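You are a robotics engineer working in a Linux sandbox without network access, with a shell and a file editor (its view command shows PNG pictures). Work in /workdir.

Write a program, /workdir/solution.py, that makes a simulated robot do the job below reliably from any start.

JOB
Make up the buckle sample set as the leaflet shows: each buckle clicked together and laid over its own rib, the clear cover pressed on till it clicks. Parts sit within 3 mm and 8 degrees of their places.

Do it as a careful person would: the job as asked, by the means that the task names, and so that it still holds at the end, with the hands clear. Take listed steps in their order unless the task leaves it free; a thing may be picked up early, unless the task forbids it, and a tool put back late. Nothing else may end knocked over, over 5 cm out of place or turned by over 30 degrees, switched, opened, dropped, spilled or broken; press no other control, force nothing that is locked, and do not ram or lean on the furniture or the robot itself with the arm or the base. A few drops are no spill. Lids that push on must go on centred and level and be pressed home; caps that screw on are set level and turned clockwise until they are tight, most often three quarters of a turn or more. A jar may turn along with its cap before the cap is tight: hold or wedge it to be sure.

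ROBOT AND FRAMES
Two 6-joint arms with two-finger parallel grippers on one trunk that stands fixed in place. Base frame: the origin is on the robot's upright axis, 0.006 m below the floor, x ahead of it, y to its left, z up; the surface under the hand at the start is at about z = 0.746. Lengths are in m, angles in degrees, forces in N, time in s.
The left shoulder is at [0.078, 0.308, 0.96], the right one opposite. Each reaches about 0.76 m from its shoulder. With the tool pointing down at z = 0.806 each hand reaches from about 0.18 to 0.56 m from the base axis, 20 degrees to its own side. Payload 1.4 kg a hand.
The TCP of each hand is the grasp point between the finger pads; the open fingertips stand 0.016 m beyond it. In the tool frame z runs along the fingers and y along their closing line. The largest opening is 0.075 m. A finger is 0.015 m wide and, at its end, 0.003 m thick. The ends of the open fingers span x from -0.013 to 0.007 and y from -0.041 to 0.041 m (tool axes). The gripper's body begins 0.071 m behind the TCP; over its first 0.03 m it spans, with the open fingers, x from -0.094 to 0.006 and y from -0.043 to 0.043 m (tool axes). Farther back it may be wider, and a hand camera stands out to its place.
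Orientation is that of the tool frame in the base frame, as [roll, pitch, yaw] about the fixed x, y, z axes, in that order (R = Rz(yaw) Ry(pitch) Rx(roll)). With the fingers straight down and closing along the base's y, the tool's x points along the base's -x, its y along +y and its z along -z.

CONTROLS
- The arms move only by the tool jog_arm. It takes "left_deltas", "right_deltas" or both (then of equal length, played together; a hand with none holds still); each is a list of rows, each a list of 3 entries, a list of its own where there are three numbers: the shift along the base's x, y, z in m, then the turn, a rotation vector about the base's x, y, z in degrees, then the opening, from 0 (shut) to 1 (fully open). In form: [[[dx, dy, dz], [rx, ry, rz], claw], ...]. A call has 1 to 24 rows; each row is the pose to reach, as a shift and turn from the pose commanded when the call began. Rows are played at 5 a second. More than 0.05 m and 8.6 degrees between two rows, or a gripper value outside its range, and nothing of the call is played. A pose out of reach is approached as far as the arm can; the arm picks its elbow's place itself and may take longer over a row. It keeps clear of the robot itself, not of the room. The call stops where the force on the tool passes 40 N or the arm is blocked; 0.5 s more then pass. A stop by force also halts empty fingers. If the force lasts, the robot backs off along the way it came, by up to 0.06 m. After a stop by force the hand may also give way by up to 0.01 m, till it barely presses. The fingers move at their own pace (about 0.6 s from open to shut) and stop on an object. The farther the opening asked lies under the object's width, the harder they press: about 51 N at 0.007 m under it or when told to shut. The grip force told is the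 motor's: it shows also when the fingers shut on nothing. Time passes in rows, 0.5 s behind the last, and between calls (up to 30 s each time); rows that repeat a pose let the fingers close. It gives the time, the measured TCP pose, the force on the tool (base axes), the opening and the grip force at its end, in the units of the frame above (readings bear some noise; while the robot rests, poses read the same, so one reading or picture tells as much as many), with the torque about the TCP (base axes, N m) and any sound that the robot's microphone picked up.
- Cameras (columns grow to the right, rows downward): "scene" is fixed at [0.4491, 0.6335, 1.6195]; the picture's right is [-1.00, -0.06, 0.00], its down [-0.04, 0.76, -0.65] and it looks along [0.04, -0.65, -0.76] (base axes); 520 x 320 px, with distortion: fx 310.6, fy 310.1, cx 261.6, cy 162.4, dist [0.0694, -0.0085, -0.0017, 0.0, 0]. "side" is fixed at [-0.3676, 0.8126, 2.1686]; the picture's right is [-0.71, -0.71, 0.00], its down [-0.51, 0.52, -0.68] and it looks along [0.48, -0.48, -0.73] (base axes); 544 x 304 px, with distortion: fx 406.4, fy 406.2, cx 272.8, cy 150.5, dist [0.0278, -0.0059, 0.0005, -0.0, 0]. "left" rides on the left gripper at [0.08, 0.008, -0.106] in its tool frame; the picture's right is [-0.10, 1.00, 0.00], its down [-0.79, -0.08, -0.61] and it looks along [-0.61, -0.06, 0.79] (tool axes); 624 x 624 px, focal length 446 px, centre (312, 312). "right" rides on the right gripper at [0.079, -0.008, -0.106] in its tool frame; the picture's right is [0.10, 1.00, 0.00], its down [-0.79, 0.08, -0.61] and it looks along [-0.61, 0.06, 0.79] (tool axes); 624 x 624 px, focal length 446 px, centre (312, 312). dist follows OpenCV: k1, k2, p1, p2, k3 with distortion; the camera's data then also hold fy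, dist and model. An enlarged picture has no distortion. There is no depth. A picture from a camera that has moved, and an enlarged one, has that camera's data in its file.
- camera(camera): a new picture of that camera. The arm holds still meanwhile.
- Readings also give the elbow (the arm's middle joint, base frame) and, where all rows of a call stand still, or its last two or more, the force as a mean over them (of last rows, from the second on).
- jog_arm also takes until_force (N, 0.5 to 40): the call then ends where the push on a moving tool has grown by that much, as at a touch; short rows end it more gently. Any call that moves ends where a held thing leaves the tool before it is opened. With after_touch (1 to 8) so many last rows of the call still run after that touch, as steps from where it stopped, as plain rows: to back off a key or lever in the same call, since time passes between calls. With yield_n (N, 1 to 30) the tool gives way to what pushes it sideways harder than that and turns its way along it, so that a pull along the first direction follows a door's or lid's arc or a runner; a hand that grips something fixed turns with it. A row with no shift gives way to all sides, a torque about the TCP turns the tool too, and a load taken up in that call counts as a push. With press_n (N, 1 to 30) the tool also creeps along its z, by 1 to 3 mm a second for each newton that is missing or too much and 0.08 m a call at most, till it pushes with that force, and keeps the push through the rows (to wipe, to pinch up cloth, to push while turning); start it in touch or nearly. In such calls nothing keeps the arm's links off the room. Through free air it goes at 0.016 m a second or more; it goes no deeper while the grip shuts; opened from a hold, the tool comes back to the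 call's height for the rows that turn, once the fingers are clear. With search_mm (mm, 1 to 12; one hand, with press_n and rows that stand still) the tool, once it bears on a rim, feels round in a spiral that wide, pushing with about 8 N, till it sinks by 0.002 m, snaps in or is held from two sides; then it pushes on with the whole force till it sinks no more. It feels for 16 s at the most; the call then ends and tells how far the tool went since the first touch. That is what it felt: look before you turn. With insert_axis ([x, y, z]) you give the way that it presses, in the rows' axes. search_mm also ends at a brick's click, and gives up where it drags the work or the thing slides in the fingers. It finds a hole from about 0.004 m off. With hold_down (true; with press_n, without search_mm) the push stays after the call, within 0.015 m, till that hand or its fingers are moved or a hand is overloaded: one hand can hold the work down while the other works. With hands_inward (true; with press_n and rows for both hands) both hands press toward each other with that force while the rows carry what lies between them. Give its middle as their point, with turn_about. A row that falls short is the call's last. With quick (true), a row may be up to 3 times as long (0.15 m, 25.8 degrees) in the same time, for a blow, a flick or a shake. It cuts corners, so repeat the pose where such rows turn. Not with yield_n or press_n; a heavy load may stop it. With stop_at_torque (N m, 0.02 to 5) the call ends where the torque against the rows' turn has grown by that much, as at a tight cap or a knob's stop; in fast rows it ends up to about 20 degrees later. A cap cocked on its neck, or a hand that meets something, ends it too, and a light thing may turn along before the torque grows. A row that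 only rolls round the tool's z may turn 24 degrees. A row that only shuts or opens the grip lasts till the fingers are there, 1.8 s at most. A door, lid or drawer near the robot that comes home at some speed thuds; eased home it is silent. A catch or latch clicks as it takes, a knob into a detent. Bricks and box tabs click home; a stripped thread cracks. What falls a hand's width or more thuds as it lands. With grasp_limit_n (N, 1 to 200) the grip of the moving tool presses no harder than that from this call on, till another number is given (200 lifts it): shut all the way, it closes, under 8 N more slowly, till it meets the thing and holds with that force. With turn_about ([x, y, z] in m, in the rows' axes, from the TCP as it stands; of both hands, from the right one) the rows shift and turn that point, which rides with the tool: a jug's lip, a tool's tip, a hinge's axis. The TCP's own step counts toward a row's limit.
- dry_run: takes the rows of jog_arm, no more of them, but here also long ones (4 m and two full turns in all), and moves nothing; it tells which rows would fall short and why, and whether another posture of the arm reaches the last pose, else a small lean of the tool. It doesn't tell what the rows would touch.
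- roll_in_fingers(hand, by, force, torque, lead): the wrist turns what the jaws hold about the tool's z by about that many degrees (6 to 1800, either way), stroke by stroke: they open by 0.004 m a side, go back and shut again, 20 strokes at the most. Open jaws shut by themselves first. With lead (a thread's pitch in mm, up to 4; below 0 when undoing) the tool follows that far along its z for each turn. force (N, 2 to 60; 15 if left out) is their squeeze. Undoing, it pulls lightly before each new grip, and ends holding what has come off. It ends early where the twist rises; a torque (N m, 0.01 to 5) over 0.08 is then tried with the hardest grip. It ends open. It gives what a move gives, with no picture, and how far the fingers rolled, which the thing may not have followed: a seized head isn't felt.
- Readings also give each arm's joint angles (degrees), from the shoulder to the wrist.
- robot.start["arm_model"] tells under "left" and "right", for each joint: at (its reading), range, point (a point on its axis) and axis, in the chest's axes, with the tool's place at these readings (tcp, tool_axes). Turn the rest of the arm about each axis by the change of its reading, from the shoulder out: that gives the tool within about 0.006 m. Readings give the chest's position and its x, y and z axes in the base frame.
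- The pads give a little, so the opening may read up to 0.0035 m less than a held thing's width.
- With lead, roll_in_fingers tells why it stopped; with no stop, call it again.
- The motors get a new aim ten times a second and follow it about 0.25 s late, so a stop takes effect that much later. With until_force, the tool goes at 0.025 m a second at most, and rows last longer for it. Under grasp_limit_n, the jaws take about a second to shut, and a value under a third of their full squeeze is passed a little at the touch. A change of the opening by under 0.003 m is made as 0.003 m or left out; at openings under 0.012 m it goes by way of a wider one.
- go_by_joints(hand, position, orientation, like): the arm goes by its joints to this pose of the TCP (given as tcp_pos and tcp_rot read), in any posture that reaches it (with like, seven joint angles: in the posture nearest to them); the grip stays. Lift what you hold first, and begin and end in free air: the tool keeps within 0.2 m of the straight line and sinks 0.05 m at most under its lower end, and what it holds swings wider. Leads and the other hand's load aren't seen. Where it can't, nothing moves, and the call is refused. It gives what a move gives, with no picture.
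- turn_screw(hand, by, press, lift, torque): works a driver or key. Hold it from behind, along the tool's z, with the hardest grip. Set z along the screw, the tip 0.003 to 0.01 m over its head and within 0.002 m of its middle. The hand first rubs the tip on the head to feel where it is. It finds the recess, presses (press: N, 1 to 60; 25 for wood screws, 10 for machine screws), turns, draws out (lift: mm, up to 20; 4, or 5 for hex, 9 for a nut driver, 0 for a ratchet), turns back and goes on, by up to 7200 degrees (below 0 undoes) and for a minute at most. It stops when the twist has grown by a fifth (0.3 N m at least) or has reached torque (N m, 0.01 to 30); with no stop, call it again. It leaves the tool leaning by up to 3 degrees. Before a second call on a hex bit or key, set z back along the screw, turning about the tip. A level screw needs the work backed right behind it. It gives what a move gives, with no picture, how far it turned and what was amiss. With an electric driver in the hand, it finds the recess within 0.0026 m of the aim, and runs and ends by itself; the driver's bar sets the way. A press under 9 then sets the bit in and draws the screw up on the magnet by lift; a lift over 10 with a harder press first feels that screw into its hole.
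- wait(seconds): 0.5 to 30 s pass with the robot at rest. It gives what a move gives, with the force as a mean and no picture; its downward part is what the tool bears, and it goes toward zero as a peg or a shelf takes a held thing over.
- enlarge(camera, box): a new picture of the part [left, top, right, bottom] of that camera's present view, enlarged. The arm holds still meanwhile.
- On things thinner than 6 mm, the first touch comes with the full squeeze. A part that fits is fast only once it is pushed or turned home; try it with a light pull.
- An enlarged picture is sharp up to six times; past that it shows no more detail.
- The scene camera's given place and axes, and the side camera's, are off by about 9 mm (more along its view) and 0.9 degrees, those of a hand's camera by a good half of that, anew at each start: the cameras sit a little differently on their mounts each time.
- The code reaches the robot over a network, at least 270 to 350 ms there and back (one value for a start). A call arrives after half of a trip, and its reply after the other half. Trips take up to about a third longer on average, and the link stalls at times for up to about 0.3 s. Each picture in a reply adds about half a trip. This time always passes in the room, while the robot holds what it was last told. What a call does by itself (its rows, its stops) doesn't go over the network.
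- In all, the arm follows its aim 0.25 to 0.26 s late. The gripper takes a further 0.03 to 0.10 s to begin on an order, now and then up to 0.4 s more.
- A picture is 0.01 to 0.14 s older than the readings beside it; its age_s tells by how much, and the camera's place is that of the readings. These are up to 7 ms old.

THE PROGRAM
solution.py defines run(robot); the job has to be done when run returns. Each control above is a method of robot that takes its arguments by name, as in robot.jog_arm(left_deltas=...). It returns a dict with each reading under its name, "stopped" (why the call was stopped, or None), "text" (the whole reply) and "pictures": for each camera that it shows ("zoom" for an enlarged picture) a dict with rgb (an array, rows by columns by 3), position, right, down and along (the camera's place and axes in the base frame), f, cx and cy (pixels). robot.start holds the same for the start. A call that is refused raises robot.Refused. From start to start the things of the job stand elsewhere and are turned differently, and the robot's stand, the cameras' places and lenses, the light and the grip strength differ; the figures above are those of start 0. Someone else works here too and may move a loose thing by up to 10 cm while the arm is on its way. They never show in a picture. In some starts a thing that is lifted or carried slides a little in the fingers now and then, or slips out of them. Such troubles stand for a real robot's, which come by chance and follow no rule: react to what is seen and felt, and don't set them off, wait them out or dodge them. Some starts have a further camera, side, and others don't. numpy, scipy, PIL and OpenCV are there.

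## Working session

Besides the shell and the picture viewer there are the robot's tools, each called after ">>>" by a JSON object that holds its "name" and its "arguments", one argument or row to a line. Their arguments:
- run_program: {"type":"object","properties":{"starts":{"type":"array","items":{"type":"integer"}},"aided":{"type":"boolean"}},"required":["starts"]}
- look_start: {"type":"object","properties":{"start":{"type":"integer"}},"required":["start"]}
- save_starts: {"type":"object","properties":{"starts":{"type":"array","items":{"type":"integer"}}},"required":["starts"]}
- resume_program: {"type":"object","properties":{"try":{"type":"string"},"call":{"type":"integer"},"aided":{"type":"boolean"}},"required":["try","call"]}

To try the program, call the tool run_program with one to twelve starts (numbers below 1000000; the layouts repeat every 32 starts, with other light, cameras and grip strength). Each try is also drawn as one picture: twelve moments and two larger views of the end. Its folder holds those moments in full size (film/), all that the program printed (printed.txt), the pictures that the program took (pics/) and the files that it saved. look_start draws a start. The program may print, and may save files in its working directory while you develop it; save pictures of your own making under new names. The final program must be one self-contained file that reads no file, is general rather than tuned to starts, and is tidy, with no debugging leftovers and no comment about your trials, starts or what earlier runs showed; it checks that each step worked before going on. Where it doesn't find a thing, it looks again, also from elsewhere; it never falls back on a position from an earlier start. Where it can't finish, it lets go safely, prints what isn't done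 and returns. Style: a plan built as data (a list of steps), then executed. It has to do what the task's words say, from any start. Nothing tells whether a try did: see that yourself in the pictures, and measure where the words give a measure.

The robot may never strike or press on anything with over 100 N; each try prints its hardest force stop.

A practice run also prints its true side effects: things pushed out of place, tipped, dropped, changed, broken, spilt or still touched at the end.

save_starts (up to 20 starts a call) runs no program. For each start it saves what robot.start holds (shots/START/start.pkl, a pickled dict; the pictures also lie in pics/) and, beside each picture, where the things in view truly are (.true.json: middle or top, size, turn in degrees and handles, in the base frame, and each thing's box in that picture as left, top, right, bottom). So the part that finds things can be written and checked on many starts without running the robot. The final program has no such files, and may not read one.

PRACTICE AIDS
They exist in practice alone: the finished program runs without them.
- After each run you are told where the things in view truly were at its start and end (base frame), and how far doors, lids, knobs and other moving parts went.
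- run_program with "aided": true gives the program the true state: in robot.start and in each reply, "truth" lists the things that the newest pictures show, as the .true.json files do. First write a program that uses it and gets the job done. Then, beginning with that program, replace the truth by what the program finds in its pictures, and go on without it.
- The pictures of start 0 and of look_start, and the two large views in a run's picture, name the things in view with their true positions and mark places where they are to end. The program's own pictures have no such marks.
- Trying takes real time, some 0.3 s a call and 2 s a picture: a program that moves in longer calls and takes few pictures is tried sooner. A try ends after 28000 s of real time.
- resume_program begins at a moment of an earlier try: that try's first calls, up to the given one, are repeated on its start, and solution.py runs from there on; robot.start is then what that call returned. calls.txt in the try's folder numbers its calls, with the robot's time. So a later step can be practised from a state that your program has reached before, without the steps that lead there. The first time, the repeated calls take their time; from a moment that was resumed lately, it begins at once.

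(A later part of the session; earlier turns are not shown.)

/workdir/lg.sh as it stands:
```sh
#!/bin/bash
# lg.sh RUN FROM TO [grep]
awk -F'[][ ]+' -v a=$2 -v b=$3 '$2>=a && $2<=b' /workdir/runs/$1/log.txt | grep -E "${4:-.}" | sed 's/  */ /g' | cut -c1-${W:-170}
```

>>> {"name": "run_program", "arguments": {
  "starts": [78,79,90,58,88,89,91,92,93,94,95,96]
}}

```text
start 78: the program ran to its end; ended at 767 s after 302 calls; force stops 0; side effects: none; picture: runs/046_start78/film.png
truly, at the start (base frame, m): grey sample base middle [0.456, -0.085, 0.753], turned -129.0 degrees; red buckle housing middle [0.542, 0.062, 0.747], turned -107.0 degrees; green buckle housing middle [0.655, 0.057, 0.747], turned -96.0 degrees; black buckle housing middle [0.451, 0.105, 0.748], turned -105.0 degrees; red buckle tongue middle [0.411, -0.393, 0.747], turned -103.0 degrees; green buckle tongue middle [0.445, -0.313, 0.747], turned -79.0 degrees; black buckle tongue middle [0.543, -0.462, 0.748], turned -51.0 degrees; clear sample cover middle [0.631, -0.252, 0.764], turned -92.0 degrees
truly, at the end (base frame, m): grey sample base middle [0.357, -0.035, 0.753], turned -143.0 degrees; red buckle housing middle [0.422, -0.006, 0.759], turned -143.0 degrees; green buckle housing middle [0.375, -0.044, 0.759], turned -144.0 degrees; black buckle housing middle [0.321, -0.088, 0.76], turned -143.0 degrees; red buckle tongue middle [0.409, 0.011, 0.759], turned -143.0 degrees; green buckle tongue middle [0.362, -0.027, 0.759], turned -144.0 degrees; black buckle tongue middle [0.308, -0.071, 0.76], turned -143.0 degrees; clear sample cover middle [0.357, -0.035, 0.768], turned 37.0 degrees
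[17] calibrate the arms: the views of the base do not agree
[302] The set is made up.

start 79: the program ran to its end; ended at 801 s after 333 calls; force stops 0; side effects: none; picture: runs/046_start79/film.png
truly, at the start (base frame, m): grey sample base middle [0.431, -0.115, 0.755], turned 140.0 degrees; red buckle housing middle [0.483, 0.027, 0.748], turned -59.0 degrees; green buckle housing middle [0.575, 0.145, 0.749], turned -87.0 degrees; black buckle housing middle [0.461, 0.104, 0.75], turned -101.0 degrees; red buckle tongue middle [0.611, -0.338, 0.748], turned -77.0 degrees; green buckle tongue middle [0.532, -0.318, 0.749], turned -90.0 degrees; black buckle tongue middle [0.569, -0.503, 0.75], turned -58.0 degrees; clear sample cover middle [0.654, -0.145, 0.766], turned -99.0 degrees
truly, at the end (base frame, m): grey sample base middle [0.38, -0.007, 0.755], turned -135.0 degrees; red buckle housing middle [0.44, 0.031, 0.76], turned -135.0 degrees; green buckle housing middle [0.399, -0.013, 0.761], turned -135.0 degrees; black buckle housing middle [0.351, -0.064, 0.762], turned -135.0 degrees; red buckle tongue middle [0.425, 0.046, 0.76], turned -135.0 degrees; green buckle tongue middle [0.384, 0.002, 0.761], turned -135.0 degrees; black buckle tongue middle [0.336, -0.049, 0.762], turned -135.0 degrees; clear sample cover middle [0.38, -0.007, 0.77], turned -135.0 degrees
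[333] The set is made up.

start 90: the program ran to its end; ended at 633 s after 304 calls; force stops 0; side effects: none; picture: runs/046_start90/film.png
truly, at the start (base frame, m): grey sample base middle [0.449, -0.086, 0.759], turned -3.0 degrees; red buckle housing middle [0.497, 0.156, 0.752], turned -50.0 degrees; green buckle housing middle [0.602, 0.078, 0.753], turned -102.0 degrees; black buckle housing middle [0.479, 0.323, 0.754], turned -111.0 degrees; red buckle tongue middle [0.378, -0.206, 0.752], turned -118.0 degrees; green buckle tongue middle [0.584, -0.245, 0.753], turned -70.0 degrees; black buckle tongue middle [0.469, -0.435, 0.754], turned -80.0 degrees; clear sample cover middle [0.633, -0.067, 0.77], turned -89.0 degrees
truly, at the end (base frame, m): grey sample base middle [0.36, 0.005, 0.759], turned -134.0 degrees; red buckle housing middle [0.42, 0.044, 0.764], turned -135.0 degrees; green buckle housing middle [0.437, -0.083, 0.753], turned -133.0 degrees; black buckle housing middle [0.479, 0.323, 0.754], turned -111.0 degrees; red buckle tongue middle [0.378, -0.206, 0.752], turned -118.0 degrees; green buckle tongue middle [0.584, -0.245, 0.753], turned -70.0 degrees; black buckle tongue middle [0.469, -0.435, 0.754], turned -80.0 degrees; clear sample cover middle [0.633, -0.067, 0.77], turned -89.0 degrees
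[163] lay the green housing over its rib: the green housing does not go into its seat
[207] lay the green housing over its rib: the green housing does not go into its seat
[251] lay the green housing over its rib: the green housing does not go into its seat
[297] lay the green housing over its rib: the green housing does not go into its seat
[304] Not done: lay the green housing over its rib; lay the black housing over its rib; check the housings; line up the red tongue; push the red tongue in;

start 58: the program ran to its end; ended at 1166 s after 450 calls; force stops 0; side effects: none; picture: runs/046_start58/film.png
truly, at the start (base frame, m): grey sample base middle [0.524, 0.119, 0.75], turned 42.0 degrees; red buckle housing middle [0.387, 0.324, 0.744], turned -5.0 degrees; green buckle housing middle [0.516, 0.343, 0.744], turned -57.0 degrees; black buckle housing middle [0.256, 0.429, 0.745], turned -66.0 degrees; red buckle tongue middle [0.559, -0.016, 0.744], turned -73.0 degrees; green buckle tongue middle [0.731, 0.102, 0.744], turned -25.0 degrees; black buckle tongue middle [0.784, -0.114, 0.745], turned -35.0 degrees; clear sample cover middle [0.641, 0.263, 0.761], turned -44.0 degrees
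truly, at the end (base frame, m): grey sample base middle [0.388, -0.008, 0.75], turned -142.0 degrees; red buckle housing middle [0.452, 0.021, 0.756], turned -141.0 degrees; green buckle housing middle [0.405, -0.018, 0.756], turned -142.0 degrees; black buckle housing middle [0.352, -0.062, 0.757], turned -142.0 degrees; red buckle tongue middle [0.438, 0.038, 0.756], turned -141.0 degrees; green buckle tongue middle [0.392, -0.001, 0.756], turned -142.0 degrees; black buckle tongue middle [0.339, -0.045, 0.757], turned -142.0 degrees; clear sample cover middle [0.388, -0.008, 0.765], turned 38.0 degrees; parts bin for barrels middle [0.112, -0.69, 0.659], turned -131.0 degrees
[76] draw the base near: stopped in row 16 (left hand): the held thing left the tool; the commanded pose is now the measured one
[180] lay the black housing over its rib: stopped in row 19 (left hand): the held thing left the tool; the commanded pose is now the measured one
[450] The set is made up.

start 88: the program ran to its end; ended at 724 s after 289 calls; force stops 0; side effects: none; picture: runs/046_start88/film.png
truly, at the start (base frame, m): grey sample base middle [0.473, -0.1, 0.757], turned -49.0 degrees; red buckle housing middle [0.446, 0.064, 0.751], turned -55.0 degrees; green buckle housing middle [0.614, 0.186, 0.751], turned -87.0 degrees; black buckle housing middle [0.451, 0.183, 0.752], turned -109.0 degrees; red buckle tongue middle [0.396, -0.378, 0.751], turned -89.0 degrees; green buckle tongue middle [0.456, -0.286, 0.751], turned -57.0 degrees; black buckle tongue middle [0.452, -0.456, 0.752], turned -111.0 degrees; clear sample cover middle [0.656, -0.114, 0.768], turned -93.0 degrees
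truly, at the end (base frame, m): grey sample base middle [0.379, -0.002, 0.757], turned -137.0 degrees; red buckle housing middle [0.441, 0.034, 0.763], turned -138.0 degrees; green buckle housing middle [0.398, -0.009, 0.763], turned -138.0 degrees; black buckle housing middle [0.349, -0.058, 0.764], turned -138.0 degrees; red buckle tongue middle [0.427, 0.049, 0.763], turned -138.0 degrees; green buckle tongue middle [0.384, 0.007, 0.763], turned -138.0 degrees; black buckle tongue middle [0.335, -0.042, 0.764], turned -138.0 degrees; clear sample cover middle [0.379, -0.002, 0.772], turned 42.0 degrees
[289] The set is made up.

start 89: the program ran to its end; ended at 615 s after 252 calls; force stops 1, the hardest at 40 N; side effects: none; picture: runs/046_start89/film.png
truly, at the start (base frame, m): grey sample base middle [0.365, -0.048, 0.755], turned 126.0 degrees; red buckle housing middle [0.664, 0.039, 0.749], turned -48.0 degrees; green buckle housing middle [0.543, 0.158, 0.749], turned -132.0 degrees; black buckle housing middle [0.688, 0.158, 0.75], turned -73.0 degrees; red buckle tongue middle [0.521, -0.358, 0.749], turned -136.0 degrees; green buckle tongue middle [0.403, -0.241, 0.749], turned -109.0 degrees; black buckle tongue middle [0.438, -0.48, 0.75], turned -84.0 degrees; clear sample cover middle [0.615, -0.12, 0.766], turned 58.0 degrees
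truly, at the end (base frame, m): grey sample base middle [0.377, -0.008, 0.755], turned -136.0 degrees; red buckle housing middle [0.437, 0.027, 0.761], turned -136.0 degrees; green buckle housing middle [0.395, -0.015, 0.761], turned -136.0 degrees; black buckle housing middle [0.347, -0.065, 0.762], turned -136.0 degrees; red buckle tongue middle [0.423, 0.043, 0.761], turned -136.0 degrees; green buckle tongue middle [0.403, -0.241, 0.749], turned -109.0 degrees; black buckle tongue middle [0.438, -0.48, 0.75], turned -84.0 degrees; clear sample cover middle [0.615, -0.12, 0.766], turned 58.0 degrees
[106] lay the green housing over its rib: stopped in row 7 (left hand): the held thing left the tool; the commanded pose is now the measured one
[211] click the red buckle shut: stopped in row 2 (right hand): the force on the tool passed its limit at 40 N (the readings are from after the stop); the c
[224] click the red buckle shut: the red buckle did not click
[236] click the red buckle shut: the red buckle did not click
[247] click the red buckle shut: the red buckle did not click
[252] Not done: click the red buckle shut; line up the green tongue; push the green tongue in; click the green buckle shut; line up the black tongue; push t

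start 91: the program ran to its end; ended at 2225 s after 907 calls; force stops 0; side effects: none; picture: runs/046_start91/film.png
truly, at the start (base frame, m): grey sample base middle [0.396, -0.122, 0.746], turned -157.0 degrees; red buckle housing middle [0.438, 0.065, 0.739], turned -70.0 degrees; green buckle housing middle [0.428, 0.164, 0.74], turned -63.0 degrees; black buckle housing middle [0.639, 0.272, 0.741], turned -49.0 degrees; red buckle tongue middle [0.523, -0.363, 0.739], turned -86.0 degrees; green buckle tongue middle [0.638, -0.197, 0.74], turned -58.0 degrees; black buckle tongue middle [0.496, -0.483, 0.741], turned -84.0 degrees; clear sample cover middle [0.697, -0.375, 0.757], turned -92.0 degrees
truly, at the end (base frame, m): grey sample base middle [0.377, -0.013, 0.746], turned -133.0 degrees; red buckle housing middle [0.435, 0.027, 0.751], turned -133.0 degrees; green buckle housing middle [0.396, -0.019, 0.752], turned -133.0 degrees; black buckle housing middle [0.351, -0.072, 0.753], turned -133.0 degrees; red buckle tongue middle [0.42, 0.041, 0.751], turned -133.0 degrees; green buckle tongue middle [0.38, -0.005, 0.752], turned -133.0 degrees; black buckle tongue middle [0.335, -0.057, 0.753], turned -133.0 degrees; clear sample cover middle [0.377, -0.013, 0.761], turned -133.0 degrees
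[60] draw the base near: the base is not where it was
[361] lay the red housing over its rib: the red housing does not go into its seat
[678] lay the green housing over its rib: the green housing does not go into its seat
[907] The set is made up.

start 92: the program ran to its end; ended at 737 s after 296 calls; force stops 0; side effects: none; picture: runs/046_start92/film.png
truly, at the start (base frame, m): grey sample base middle [0.394, -0.086, 0.747], turned 128.0 degrees; red buckle housing middle [0.531, 0.085, 0.74], turned -75.0 degrees; green buckle housing middle [0.439, 0.148, 0.741], turned -111.0 degrees; black buckle housing middle [0.615, 0.231, 0.742], turned -112.0 degrees; red buckle tongue middle [0.452, -0.404, 0.74], turned -115.0 degrees; green buckle tongue middle [0.499, -0.323, 0.741], turned -108.0 degrees; black buckle tongue middle [0.576, -0.458, 0.742], turned -93.0 degrees; clear sample cover middle [0.642, -0.046, 0.758], turned -102.0 degrees
truly, at the end (base frame, m): grey sample base middle [0.379, 0.008, 0.747], turned -129.0 degrees; red buckle housing middle [0.435, 0.052, 0.752], turned -129.0 degrees; green buckle housing middle [0.399, 0.003, 0.753], turned -129.0 degrees; black buckle housing middle [0.358, -0.053, 0.754], turned -128.0 degrees; red buckle tongue middle [0.419, 0.065, 0.752], turned -129.0 degrees; green buckle tongue middle [0.382, 0.016, 0.753], turned -129.0 degrees; black buckle tongue middle [0.341, -0.039, 0.754], turned -128.0 degrees; clear sample cover middle [0.379, 0.008, 0.762], turned 51.0 degrees
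[296] The set is made up.

start 93: the program ran to its end; ended at 746 s after 289 calls; force stops 0; side effects: none; picture: runs/046_start93/film.png
truly, at the start (base frame, m): grey sample base middle [0.399, -0.125, 0.747], turned 99.0 degrees; red buckle housing middle [0.435, 0.143, 0.741], turned -85.0 degrees; green buckle housing middle [0.508, 0.207, 0.741], turned -96.0 degrees; black buckle housing middle [0.471, 0.346, 0.742], turned -95.0 degrees; red buckle tongue middle [0.512, -0.351, 0.741], turned -60.0 degrees; green buckle tongue middle [0.522, -0.149, 0.741], turned -111.0 degrees; black buckle tongue middle [0.57, -0.436, 0.742], turned -104.0 degrees; clear sample cover middle [0.629, 0.134, 0.758], turned -98.0 degrees
truly, at the end (base frame, m): grey sample base middle [0.37, -0.014, 0.747], turned -148.0 degrees; red buckle housing middle [0.437, 0.01, 0.753], turned -148.0 degrees; green buckle housing middle [0.387, -0.024, 0.753], turned -148.0 degrees; black buckle housing middle [0.33, -0.063, 0.754], turned -148.0 degrees; red buckle tongue middle [0.425, 0.028, 0.753], turned -148.0 degrees; green buckle tongue middle [0.375, -0.006, 0.753], turned -148.0 degrees; black buckle tongue middle [0.319, -0.045, 0.754], turned -148.0 degrees; clear sample cover middle [0.37, -0.014, 0.762], turned 32.0 degrees
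[289] The set is made up.

start 94: the program ran to its end; ended at 734 s after 291 calls; force stops 0; side effects: none; picture: runs/046_start94/film.png
truly, at the start (base frame, m): grey sample base middle [0.404, 0.05, 0.75], turned 112.0 degrees; red buckle housing middle [0.572, 0.162, 0.744], turned -109.0 degrees; green buckle housing middle [0.568, 0.239, 0.744], turned -88.0 degrees; black buckle housing middle [0.498, 0.321, 0.745], turned -74.0 degrees; red buckle tongue middle [0.411, -0.184, 0.744], turned -130.0 degrees; green buckle tongue middle [0.551, -0.184, 0.744], turned -77.0 degrees; black buckle tongue middle [0.542, -0.366, 0.745], turned -88.0 degrees; clear sample cover middle [0.624, -0.026, 0.761], turned -64.0 degrees
truly, at the end (base frame, m): grey sample base middle [0.377, 0.0, 0.75], turned -130.0 degrees; red buckle housing middle [0.434, 0.042, 0.756], turned -130.0 degrees; green buckle housing middle [0.396, -0.006, 0.756], turned -130.0 degrees; black buckle housing middle [0.353, -0.059, 0.757], turned -130.0 degrees; red buckle tongue middle [0.417, 0.055, 0.756], turned -130.0 degrees; green buckle tongue middle [0.38, 0.008, 0.756], turned -130.0 degrees; black buckle tongue middle [0.337, -0.045, 0.757], turned -130.0 degrees; clear sample cover middle [0.377, 0.0, 0.765], turned -130.0 degrees
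[291] The set is made up.

start 95: the program ran to its end; ended at 1156 s after 425 calls; force stops 0; side effects: none; picture: runs/046_start95/film.png
truly, at the start (base frame, m): grey sample base middle [0.432, -0.038, 0.744], turned 127.0 degrees; red buckle housing middle [0.584, 0.097, 0.737], turned -92.0 degrees; green buckle housing middle [0.501, 0.174, 0.738], turned -95.0 degrees; black buckle housing middle [0.446, 0.292, 0.739], turned -46.0 degrees; red buckle tongue middle [0.48, -0.198, 0.737], turned -112.0 degrees; green buckle tongue middle [0.39, -0.243, 0.738], turned -72.0 degrees; black buckle tongue middle [0.578, -0.425, 0.739], turned -46.0 degrees; clear sample cover middle [0.641, -0.055, 0.755], turned -92.0 degrees
truly, at the end (base frame, m): grey sample base middle [0.37, -0.006, 0.744], turned -132.0 degrees; red buckle housing middle [0.429, 0.034, 0.749], turned -132.0 degrees; green buckle housing middle [0.39, -0.012, 0.75], turned -133.0 degrees; black buckle housing middle [0.344, -0.065, 0.751], turned -132.0 degrees; red buckle tongue middle [0.413, 0.048, 0.749], turned -132.0 degrees; green buckle tongue middle [0.374, 0.003, 0.75], turned -133.0 degrees; black buckle tongue middle [0.329, -0.051, 0.751], turned -132.0 degrees; clear sample cover middle [0.37, -0.006, 0.759], turned -132.0 degrees
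[220] line up the black tongue: the black tongue is not held as it was
[231] check the housings: the black housing is not where it was
[266] line up the black tongue: the black tongue is not where it was
[425] The set is made up.

start 96: the program ran to its end; ended at 802 s after 330 calls; force stops 0; side effects: none; picture: runs/046_start96/film.png
truly, at the start (base frame, m): grey sample base middle [0.484, -0.043, 0.746], turned -61.0 degrees; red buckle housing middle [0.555, 0.142, 0.739], turned -71.0 degrees; green buckle housing middle [0.391, 0.226, 0.74], turned -90.0 degrees; black buckle housing middle [0.598, 0.319, 0.741], turned -51.0 degrees; red buckle tongue middle [0.55, -0.213, 0.739], turned -88.0 degrees; green buckle tongue middle [0.428, -0.211, 0.74], turned -105.0 degrees; black buckle tongue middle [0.677, -0.417, 0.741], turned -101.0 degrees; clear sample cover middle [0.657, -0.024, 0.757], turned -83.0 degrees
truly, at the end (base frame, m): grey sample base middle [0.378, -0.004, 0.746], turned -132.0 degrees; red buckle housing middle [0.436, 0.037, 0.751], turned -132.0 degrees; green buckle housing middle [0.397, -0.01, 0.752], turned -132.0 degrees; black buckle housing middle [0.353, -0.063, 0.753], turned -132.0 degrees; red buckle tongue middle [0.42, 0.051, 0.751], turned -132.0 degrees; green buckle tongue middle [0.381, 0.005, 0.752], turned -132.0 degrees; black buckle tongue middle [0.338, -0.049, 0.753], turned -132.0 degrees; clear sample cover middle [0.378, -0.004, 0.761], turned -132.0 degrees
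[330] The set is made up.
```

```bash
cd /workdir && ls && wc -l src/*.py && ./lg.sh 046_start90 100 220 | cut -c1-220 | head -150
```

```text
basefits.pkl
bench7.pkl
c2.py
c3.py
c4.py
c6.py
c7.py
crop.py
dev.py
ed.py
exp
kin.py
lay_map.py
lg.sh
lib1.py
lint.py
log.txt
miss.py
mk.sh
mont.py
mv.py
old
pics
plan.py
rc.py
rl.py
rs.sh
runs
rv.py
shots
solution.py
src
st.sh
start0
t1.py
t10.py
t11.py
t12.py
t13.py
t14.py
t15.py
t16.py
t17.py
t18.py
t19.py
t2.py
t20.py
t21.py
t22.py
t23.py
t24.py
t25.py
t26.py
t27.py
t28.py
t29.py
t3.py
t30.py
t31.py
t32.py
t33.py
t34.py
t35.py
t36.py
t37.py
t38.py
t4.py
t5.py
t6.py
t7.py
t8.py
t9.py
tp.py
  161 src/a_geom.py
  266 src/b_fit.py
  209 src/c_shapes.py
   87 src/cc_find.py
  248 src/d_arm.py
  126 src/e_bench.py
  261 src/f_eyes.py
  173 src/g_hands.py
  309 src/h_job.py
 1840 total
[100 248] land [-2.31 -1.58 -3.51] [0.87 0.39 0.09] F [ 0.5 -0.5 0.7]
[101 250] grip 40.2
[102 250] take width 40.2 41
[104 256] watch v038 base:0.97/129 green housing:1.00/111 seat[-7.2 -1.97 23.41 -0.05 2.15 -0.79] B [ 364.1 0.4 -1.2 -134.5 0.3]
[107 261] watch v039 base:0.95/127 green housing:1.00/112 seat[-4.63 -0.25 23.59 0.62 1.89 0.28] B [ 365.2 0.5 -2. -134.4 0.3]
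[109 264] watch v040 base:0.95/128 green housing:1.00/112 seat[-4.93 0.4 23.98 0.95 1.96 -0.39] B [ 365.9 0.6 -2.6 -134.3 0.3]
[111 267] watch v041 base:0.94/128 green housing:1.00/111 seat[-6.37 0.66 23.85 1.07 2.24 -0.14] B [ 365.7 0.4 -2.7 -134.3 0.3]
[113 270] watch v042 base:0.94/127 green housing:1.00/111 seat[-5.7 0.69 23.87 0.99 2.21 0.33] B [ 365.9 0.6 -2.6 -134.4 0.3]
[115 274] watch v043 base:0.95/105 green housing:1.00/117 seat[-1.59 0.03 13.73 0.62 0.56 0.22] B [ 364.8 -0.1 -3.4 -134.3 0.2]
[117 277] watch v044 base:0.94/112 green housing:1.00/115 seat[-2.07 0.42 16.84 0.81 0.99 0.38] B [ 365.3 0.5 -1.6 -134.5 0.3]
[121 284] watch v045 base:0.97/110 green housing:1.00/114 seat[-2.82 -0.1 16.3 0.41 1.06 0.48] B [ 364.2 0.9 -1. -134.5 0.3]
[123 287] watch v046 base:1.00/109 green housing:1.00/115 seat[-2.33 0.05 15.48 0.08 0.74 0.12] B [ 363.3 0.9 0.1 -134.6 0.2]
[125 290] watch v047 base:1.00/110 green housing:1.00/116 seat[-1.87 -0.6 15.53 -0.16 0.71 0.67] B [ 363. 0.8 0.2 -134.6 0.3]
[127 294] watch v048 base:0.97/93 green housing:0.99/96 seat[ 2.71 -2.3 3.79 -0.63 -1.55 0.67] B [ 361.1 -1.9 -2.6 -134.6 0.1]
[129 297] watch v049 base:0.96/94 green housing:0.99/96 seat[ 3.04 -2.82 4.35 -0.67 -1.63 0.57] B [ 361.5 -2.2 -3.4 -134.5 0.1]
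[131 300] watch v050 base:0.96/94 green housing:0.99/96 seat[ 3.24 -2.96 4.46 -0.63 -1.6 0.59] B [ 361.8 -1.8 -3.7 -134.5 0.1]
[133 304] watch v051 base:0.96/112 green housing:1.00/120 seat[-0.59 -1.21 16.22 -0.19 0.33 0.24] B [ 363.4 0.6 -1.8 -134.2 0.3]
[137 311] watch v052 base:0.97/123 green housing:1.00/112 seat[-4.18 -2.03 22.68 -0.67 1.25 0.27] B [ 363.1 0.8 -1.3 -134.2 0.2]
[140 316] watch v053 base:0.94/126 green housing:1.00/116 seat[-3.01 -3.23 23.6 -0.84 0.99 -0.42] B [ 363.6 0.9 -2.1 -134.2 0.3]
[142 320] watch v054 base:0.94/129 green housing:1.00/114 seat[-3.54 -3.27 23.96 -0.71 1.1 -0.19] B [ 363.8 0.6 -2.6 -134.1 0.3]
[144 323] watch v055 base:0.93/128 green housing:1.00/115 seat[-3.49 -2.51 23.91 -0.49 1.16 -0.37] B [ 364.3 1. -2.8 -134.1 0.3]
[146 327] watch v056 base:0.93/95 green housing:0.97/97 seat[ 3.01 -3.33 4.66 -1.11 -1.66 -0.05] B [ 361.3 -0.9 -3.4 -134.4 0.1]
[148 330] watch v057 base:0.94/95 green housing:0.98/97 seat[ 2.86 -3.39 4.73 -1.15 -1.79 -0.17] B [ 360.9 -1.3 -3.8 -134.3 0.1]
[150 333] watch v058 base:0.93/95 green housing:0.98/97 seat[ 2.92 -3.58 4.94 -1.18 -1.84 -0.22] B [ 360.9 -1.5 -4.2 -134.2 0.1]
[152 337] watch v059 base:0.91/109 green housing:1.00/122 seat[ 0.83 -2.19 13.94 -0.89 -0.34 -0.56] B [ 363.1 1.3 -2.3 -133.9 0.2]
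[155 343] watch v060 base:0.93/106 green housing:1.00/117 seat[-1.69 -1.94 18.52 -0.77 0.52 -0.09] B [ 363.6 1.3 -3.2 -134. 0.2]
[157 345] watch v061 base:0.92/108 green housing:1.00/117 seat[-1.96 -1.45 18.64 -0.46 0.58 -0.58] B [ 364.2 1.4 -3.6 -134. 0.2]
[160 351] watch v062 base:0.94/104 green housing:1.00/115 seat[-2.62 -0.8 18.35 -0.28 0.87 0.05] B [ 364.2 1.7 -3.3 -134. 0.2]
[162 355] watch v063 base:0.95/107 green housing:1.00/117 seat[-1.97 -0.32 14.21 -0.41 0.12 0.01] B [ 362.4 1.4 -3.5 -133.9 0.3]
[163 358] !! lay the green housing over its rib: the green housing does not go into its seat
[163 358] STEP let go safely cpu 38
[164 360] grip 40.1
[169 373] STEP lay the green housing over its rib cpu 39
[169 373] choose green housing ('right', 'yaw', 90, 'x', 0, 'tilt', 0, 65.0, None)
[171 375] locate r v064 green housing:1.00/146 [ 468.6 -59. -0.4 -133.9 0.6]
[173 381] land [-0.05 2.35 0.51] [ 0.09 -0.21 -0.26] F [-1.8 -1.4 -0.4]
[174 383] grip 40.1
[175 383] take width 40.1 41
[177 387] watch v066 base:0.96/138 green housing:1.00/118 seat[-5.69 -0.68 21.78 -0.3 1.55 0.04] B [ 363.1 1.3 -3.3 -134.1 0.2]
[179 390] watch v067 base:0.96/137 green housing:1.00/117 seat[-4.21 0.53 21.46 -0.02 1.4 0.48] B [ 363.4 1.7 -3.2 -134.2 0.2]
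[181 393] watch v068 base:0.96/138 green housing:1.00/117 seat[-4.65 0.73 21.61 0.03 1.39 -0.05] B [ 363.7 1.8 -3.3 -134.2 0.2]
[183 397] watch v069 base:0.91/139 green housing:1.00/123 seat[-1.97 -0.32 15.35 -0.24 -0.12 -0.33] B [ 362.8 1.2 -5. -133.8 0.2]
[185 400] watch v070 base:0.99/161 green housing:1.00/120 seat[-3.91 0.64 17.98 -0.09 0.54 -0.16] B [ 363.1 1.8 -2.6 -134. 0.2]
[190 409] watch v071 base:0.96/165 green housing:1.00/122 seat[-3.12 -0.39 18.57 -0.36 0.3 -0.29] B [ 362.7 1.6 -2.8 -134. 0.2]
[192 413] watch v072 base:0.93/139 green housing:1.00/126 seat[-1.11 -1.23 15.29 -0.58 -0.48 -0.39] B [ 362.7 1.8 -4.5 -133.9 0.2]
[194 416] watch v073 base:0.96/166 green housing:1.00/121 seat[-3.63 -0.35 19.62 -0.39 0.24 -0.36] B [ 362.8 2. -2.9 -134. 0.2]
[197 421] watch v074 base:0.94/145 green housing:1.00/124 seat[-2.08 -2.7 19.21 -0. -0.18 0.06] B [ 363.1 1.7 -3.1 -134. 0.2]
[199 426] watch v075 base:0.93/137 green housing:1.00/128 seat[ 0.9 -3.24 13.71 -0.23 -1.36 -0.07] B [ 362.4 1.2 -4.3 -133.8 0.2]
[201 429] watch v076 base:0.94/146 green housing:1.00/123 seat[-2.29 -2.55 20.51 0.01 -0.29 0.02] B [ 362.8 2. -3.1 -133.9 0.2]
[204 434] watch v077 base:0.97/145 green housing:1.00/118 seat[-4.1 -0.57 21.19 0.75 1.4 0.41] B [ 363. 2.2 -2.7 -134.1 0.2]
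[206 438] watch v078 base:0.92/128 green housing:1.00/126 seat[-0.58 -1.89 14.81 0.49 0.11 0.26] B [ 362.9 1.7 -4.5 -133.7 0.2]
[207 441] !! lay the green housing over its rib: the green housing does not go into its seat
[207 441] STEP let go safely cpu 43
[208 443] grip 40.1
[213 456] STEP lay the green housing over its rib cpu 44
[213 456] choose green housing ('right', 'yaw', 90, 'x', 0, 'tilt', 0, 65.0, None)
[215 458] locate r v079 green housing:1.00/147 [ 468.7 -57.7 -0.4 -133.2 0.5]
[217 464] land [-2.61 2.27 -0.37] [ 0.49 -0.04 -0.4 ] F [-0.5 -1.7 -0.4]
[218 466] grip 40.1
[219 466] take width 40.1 41
```

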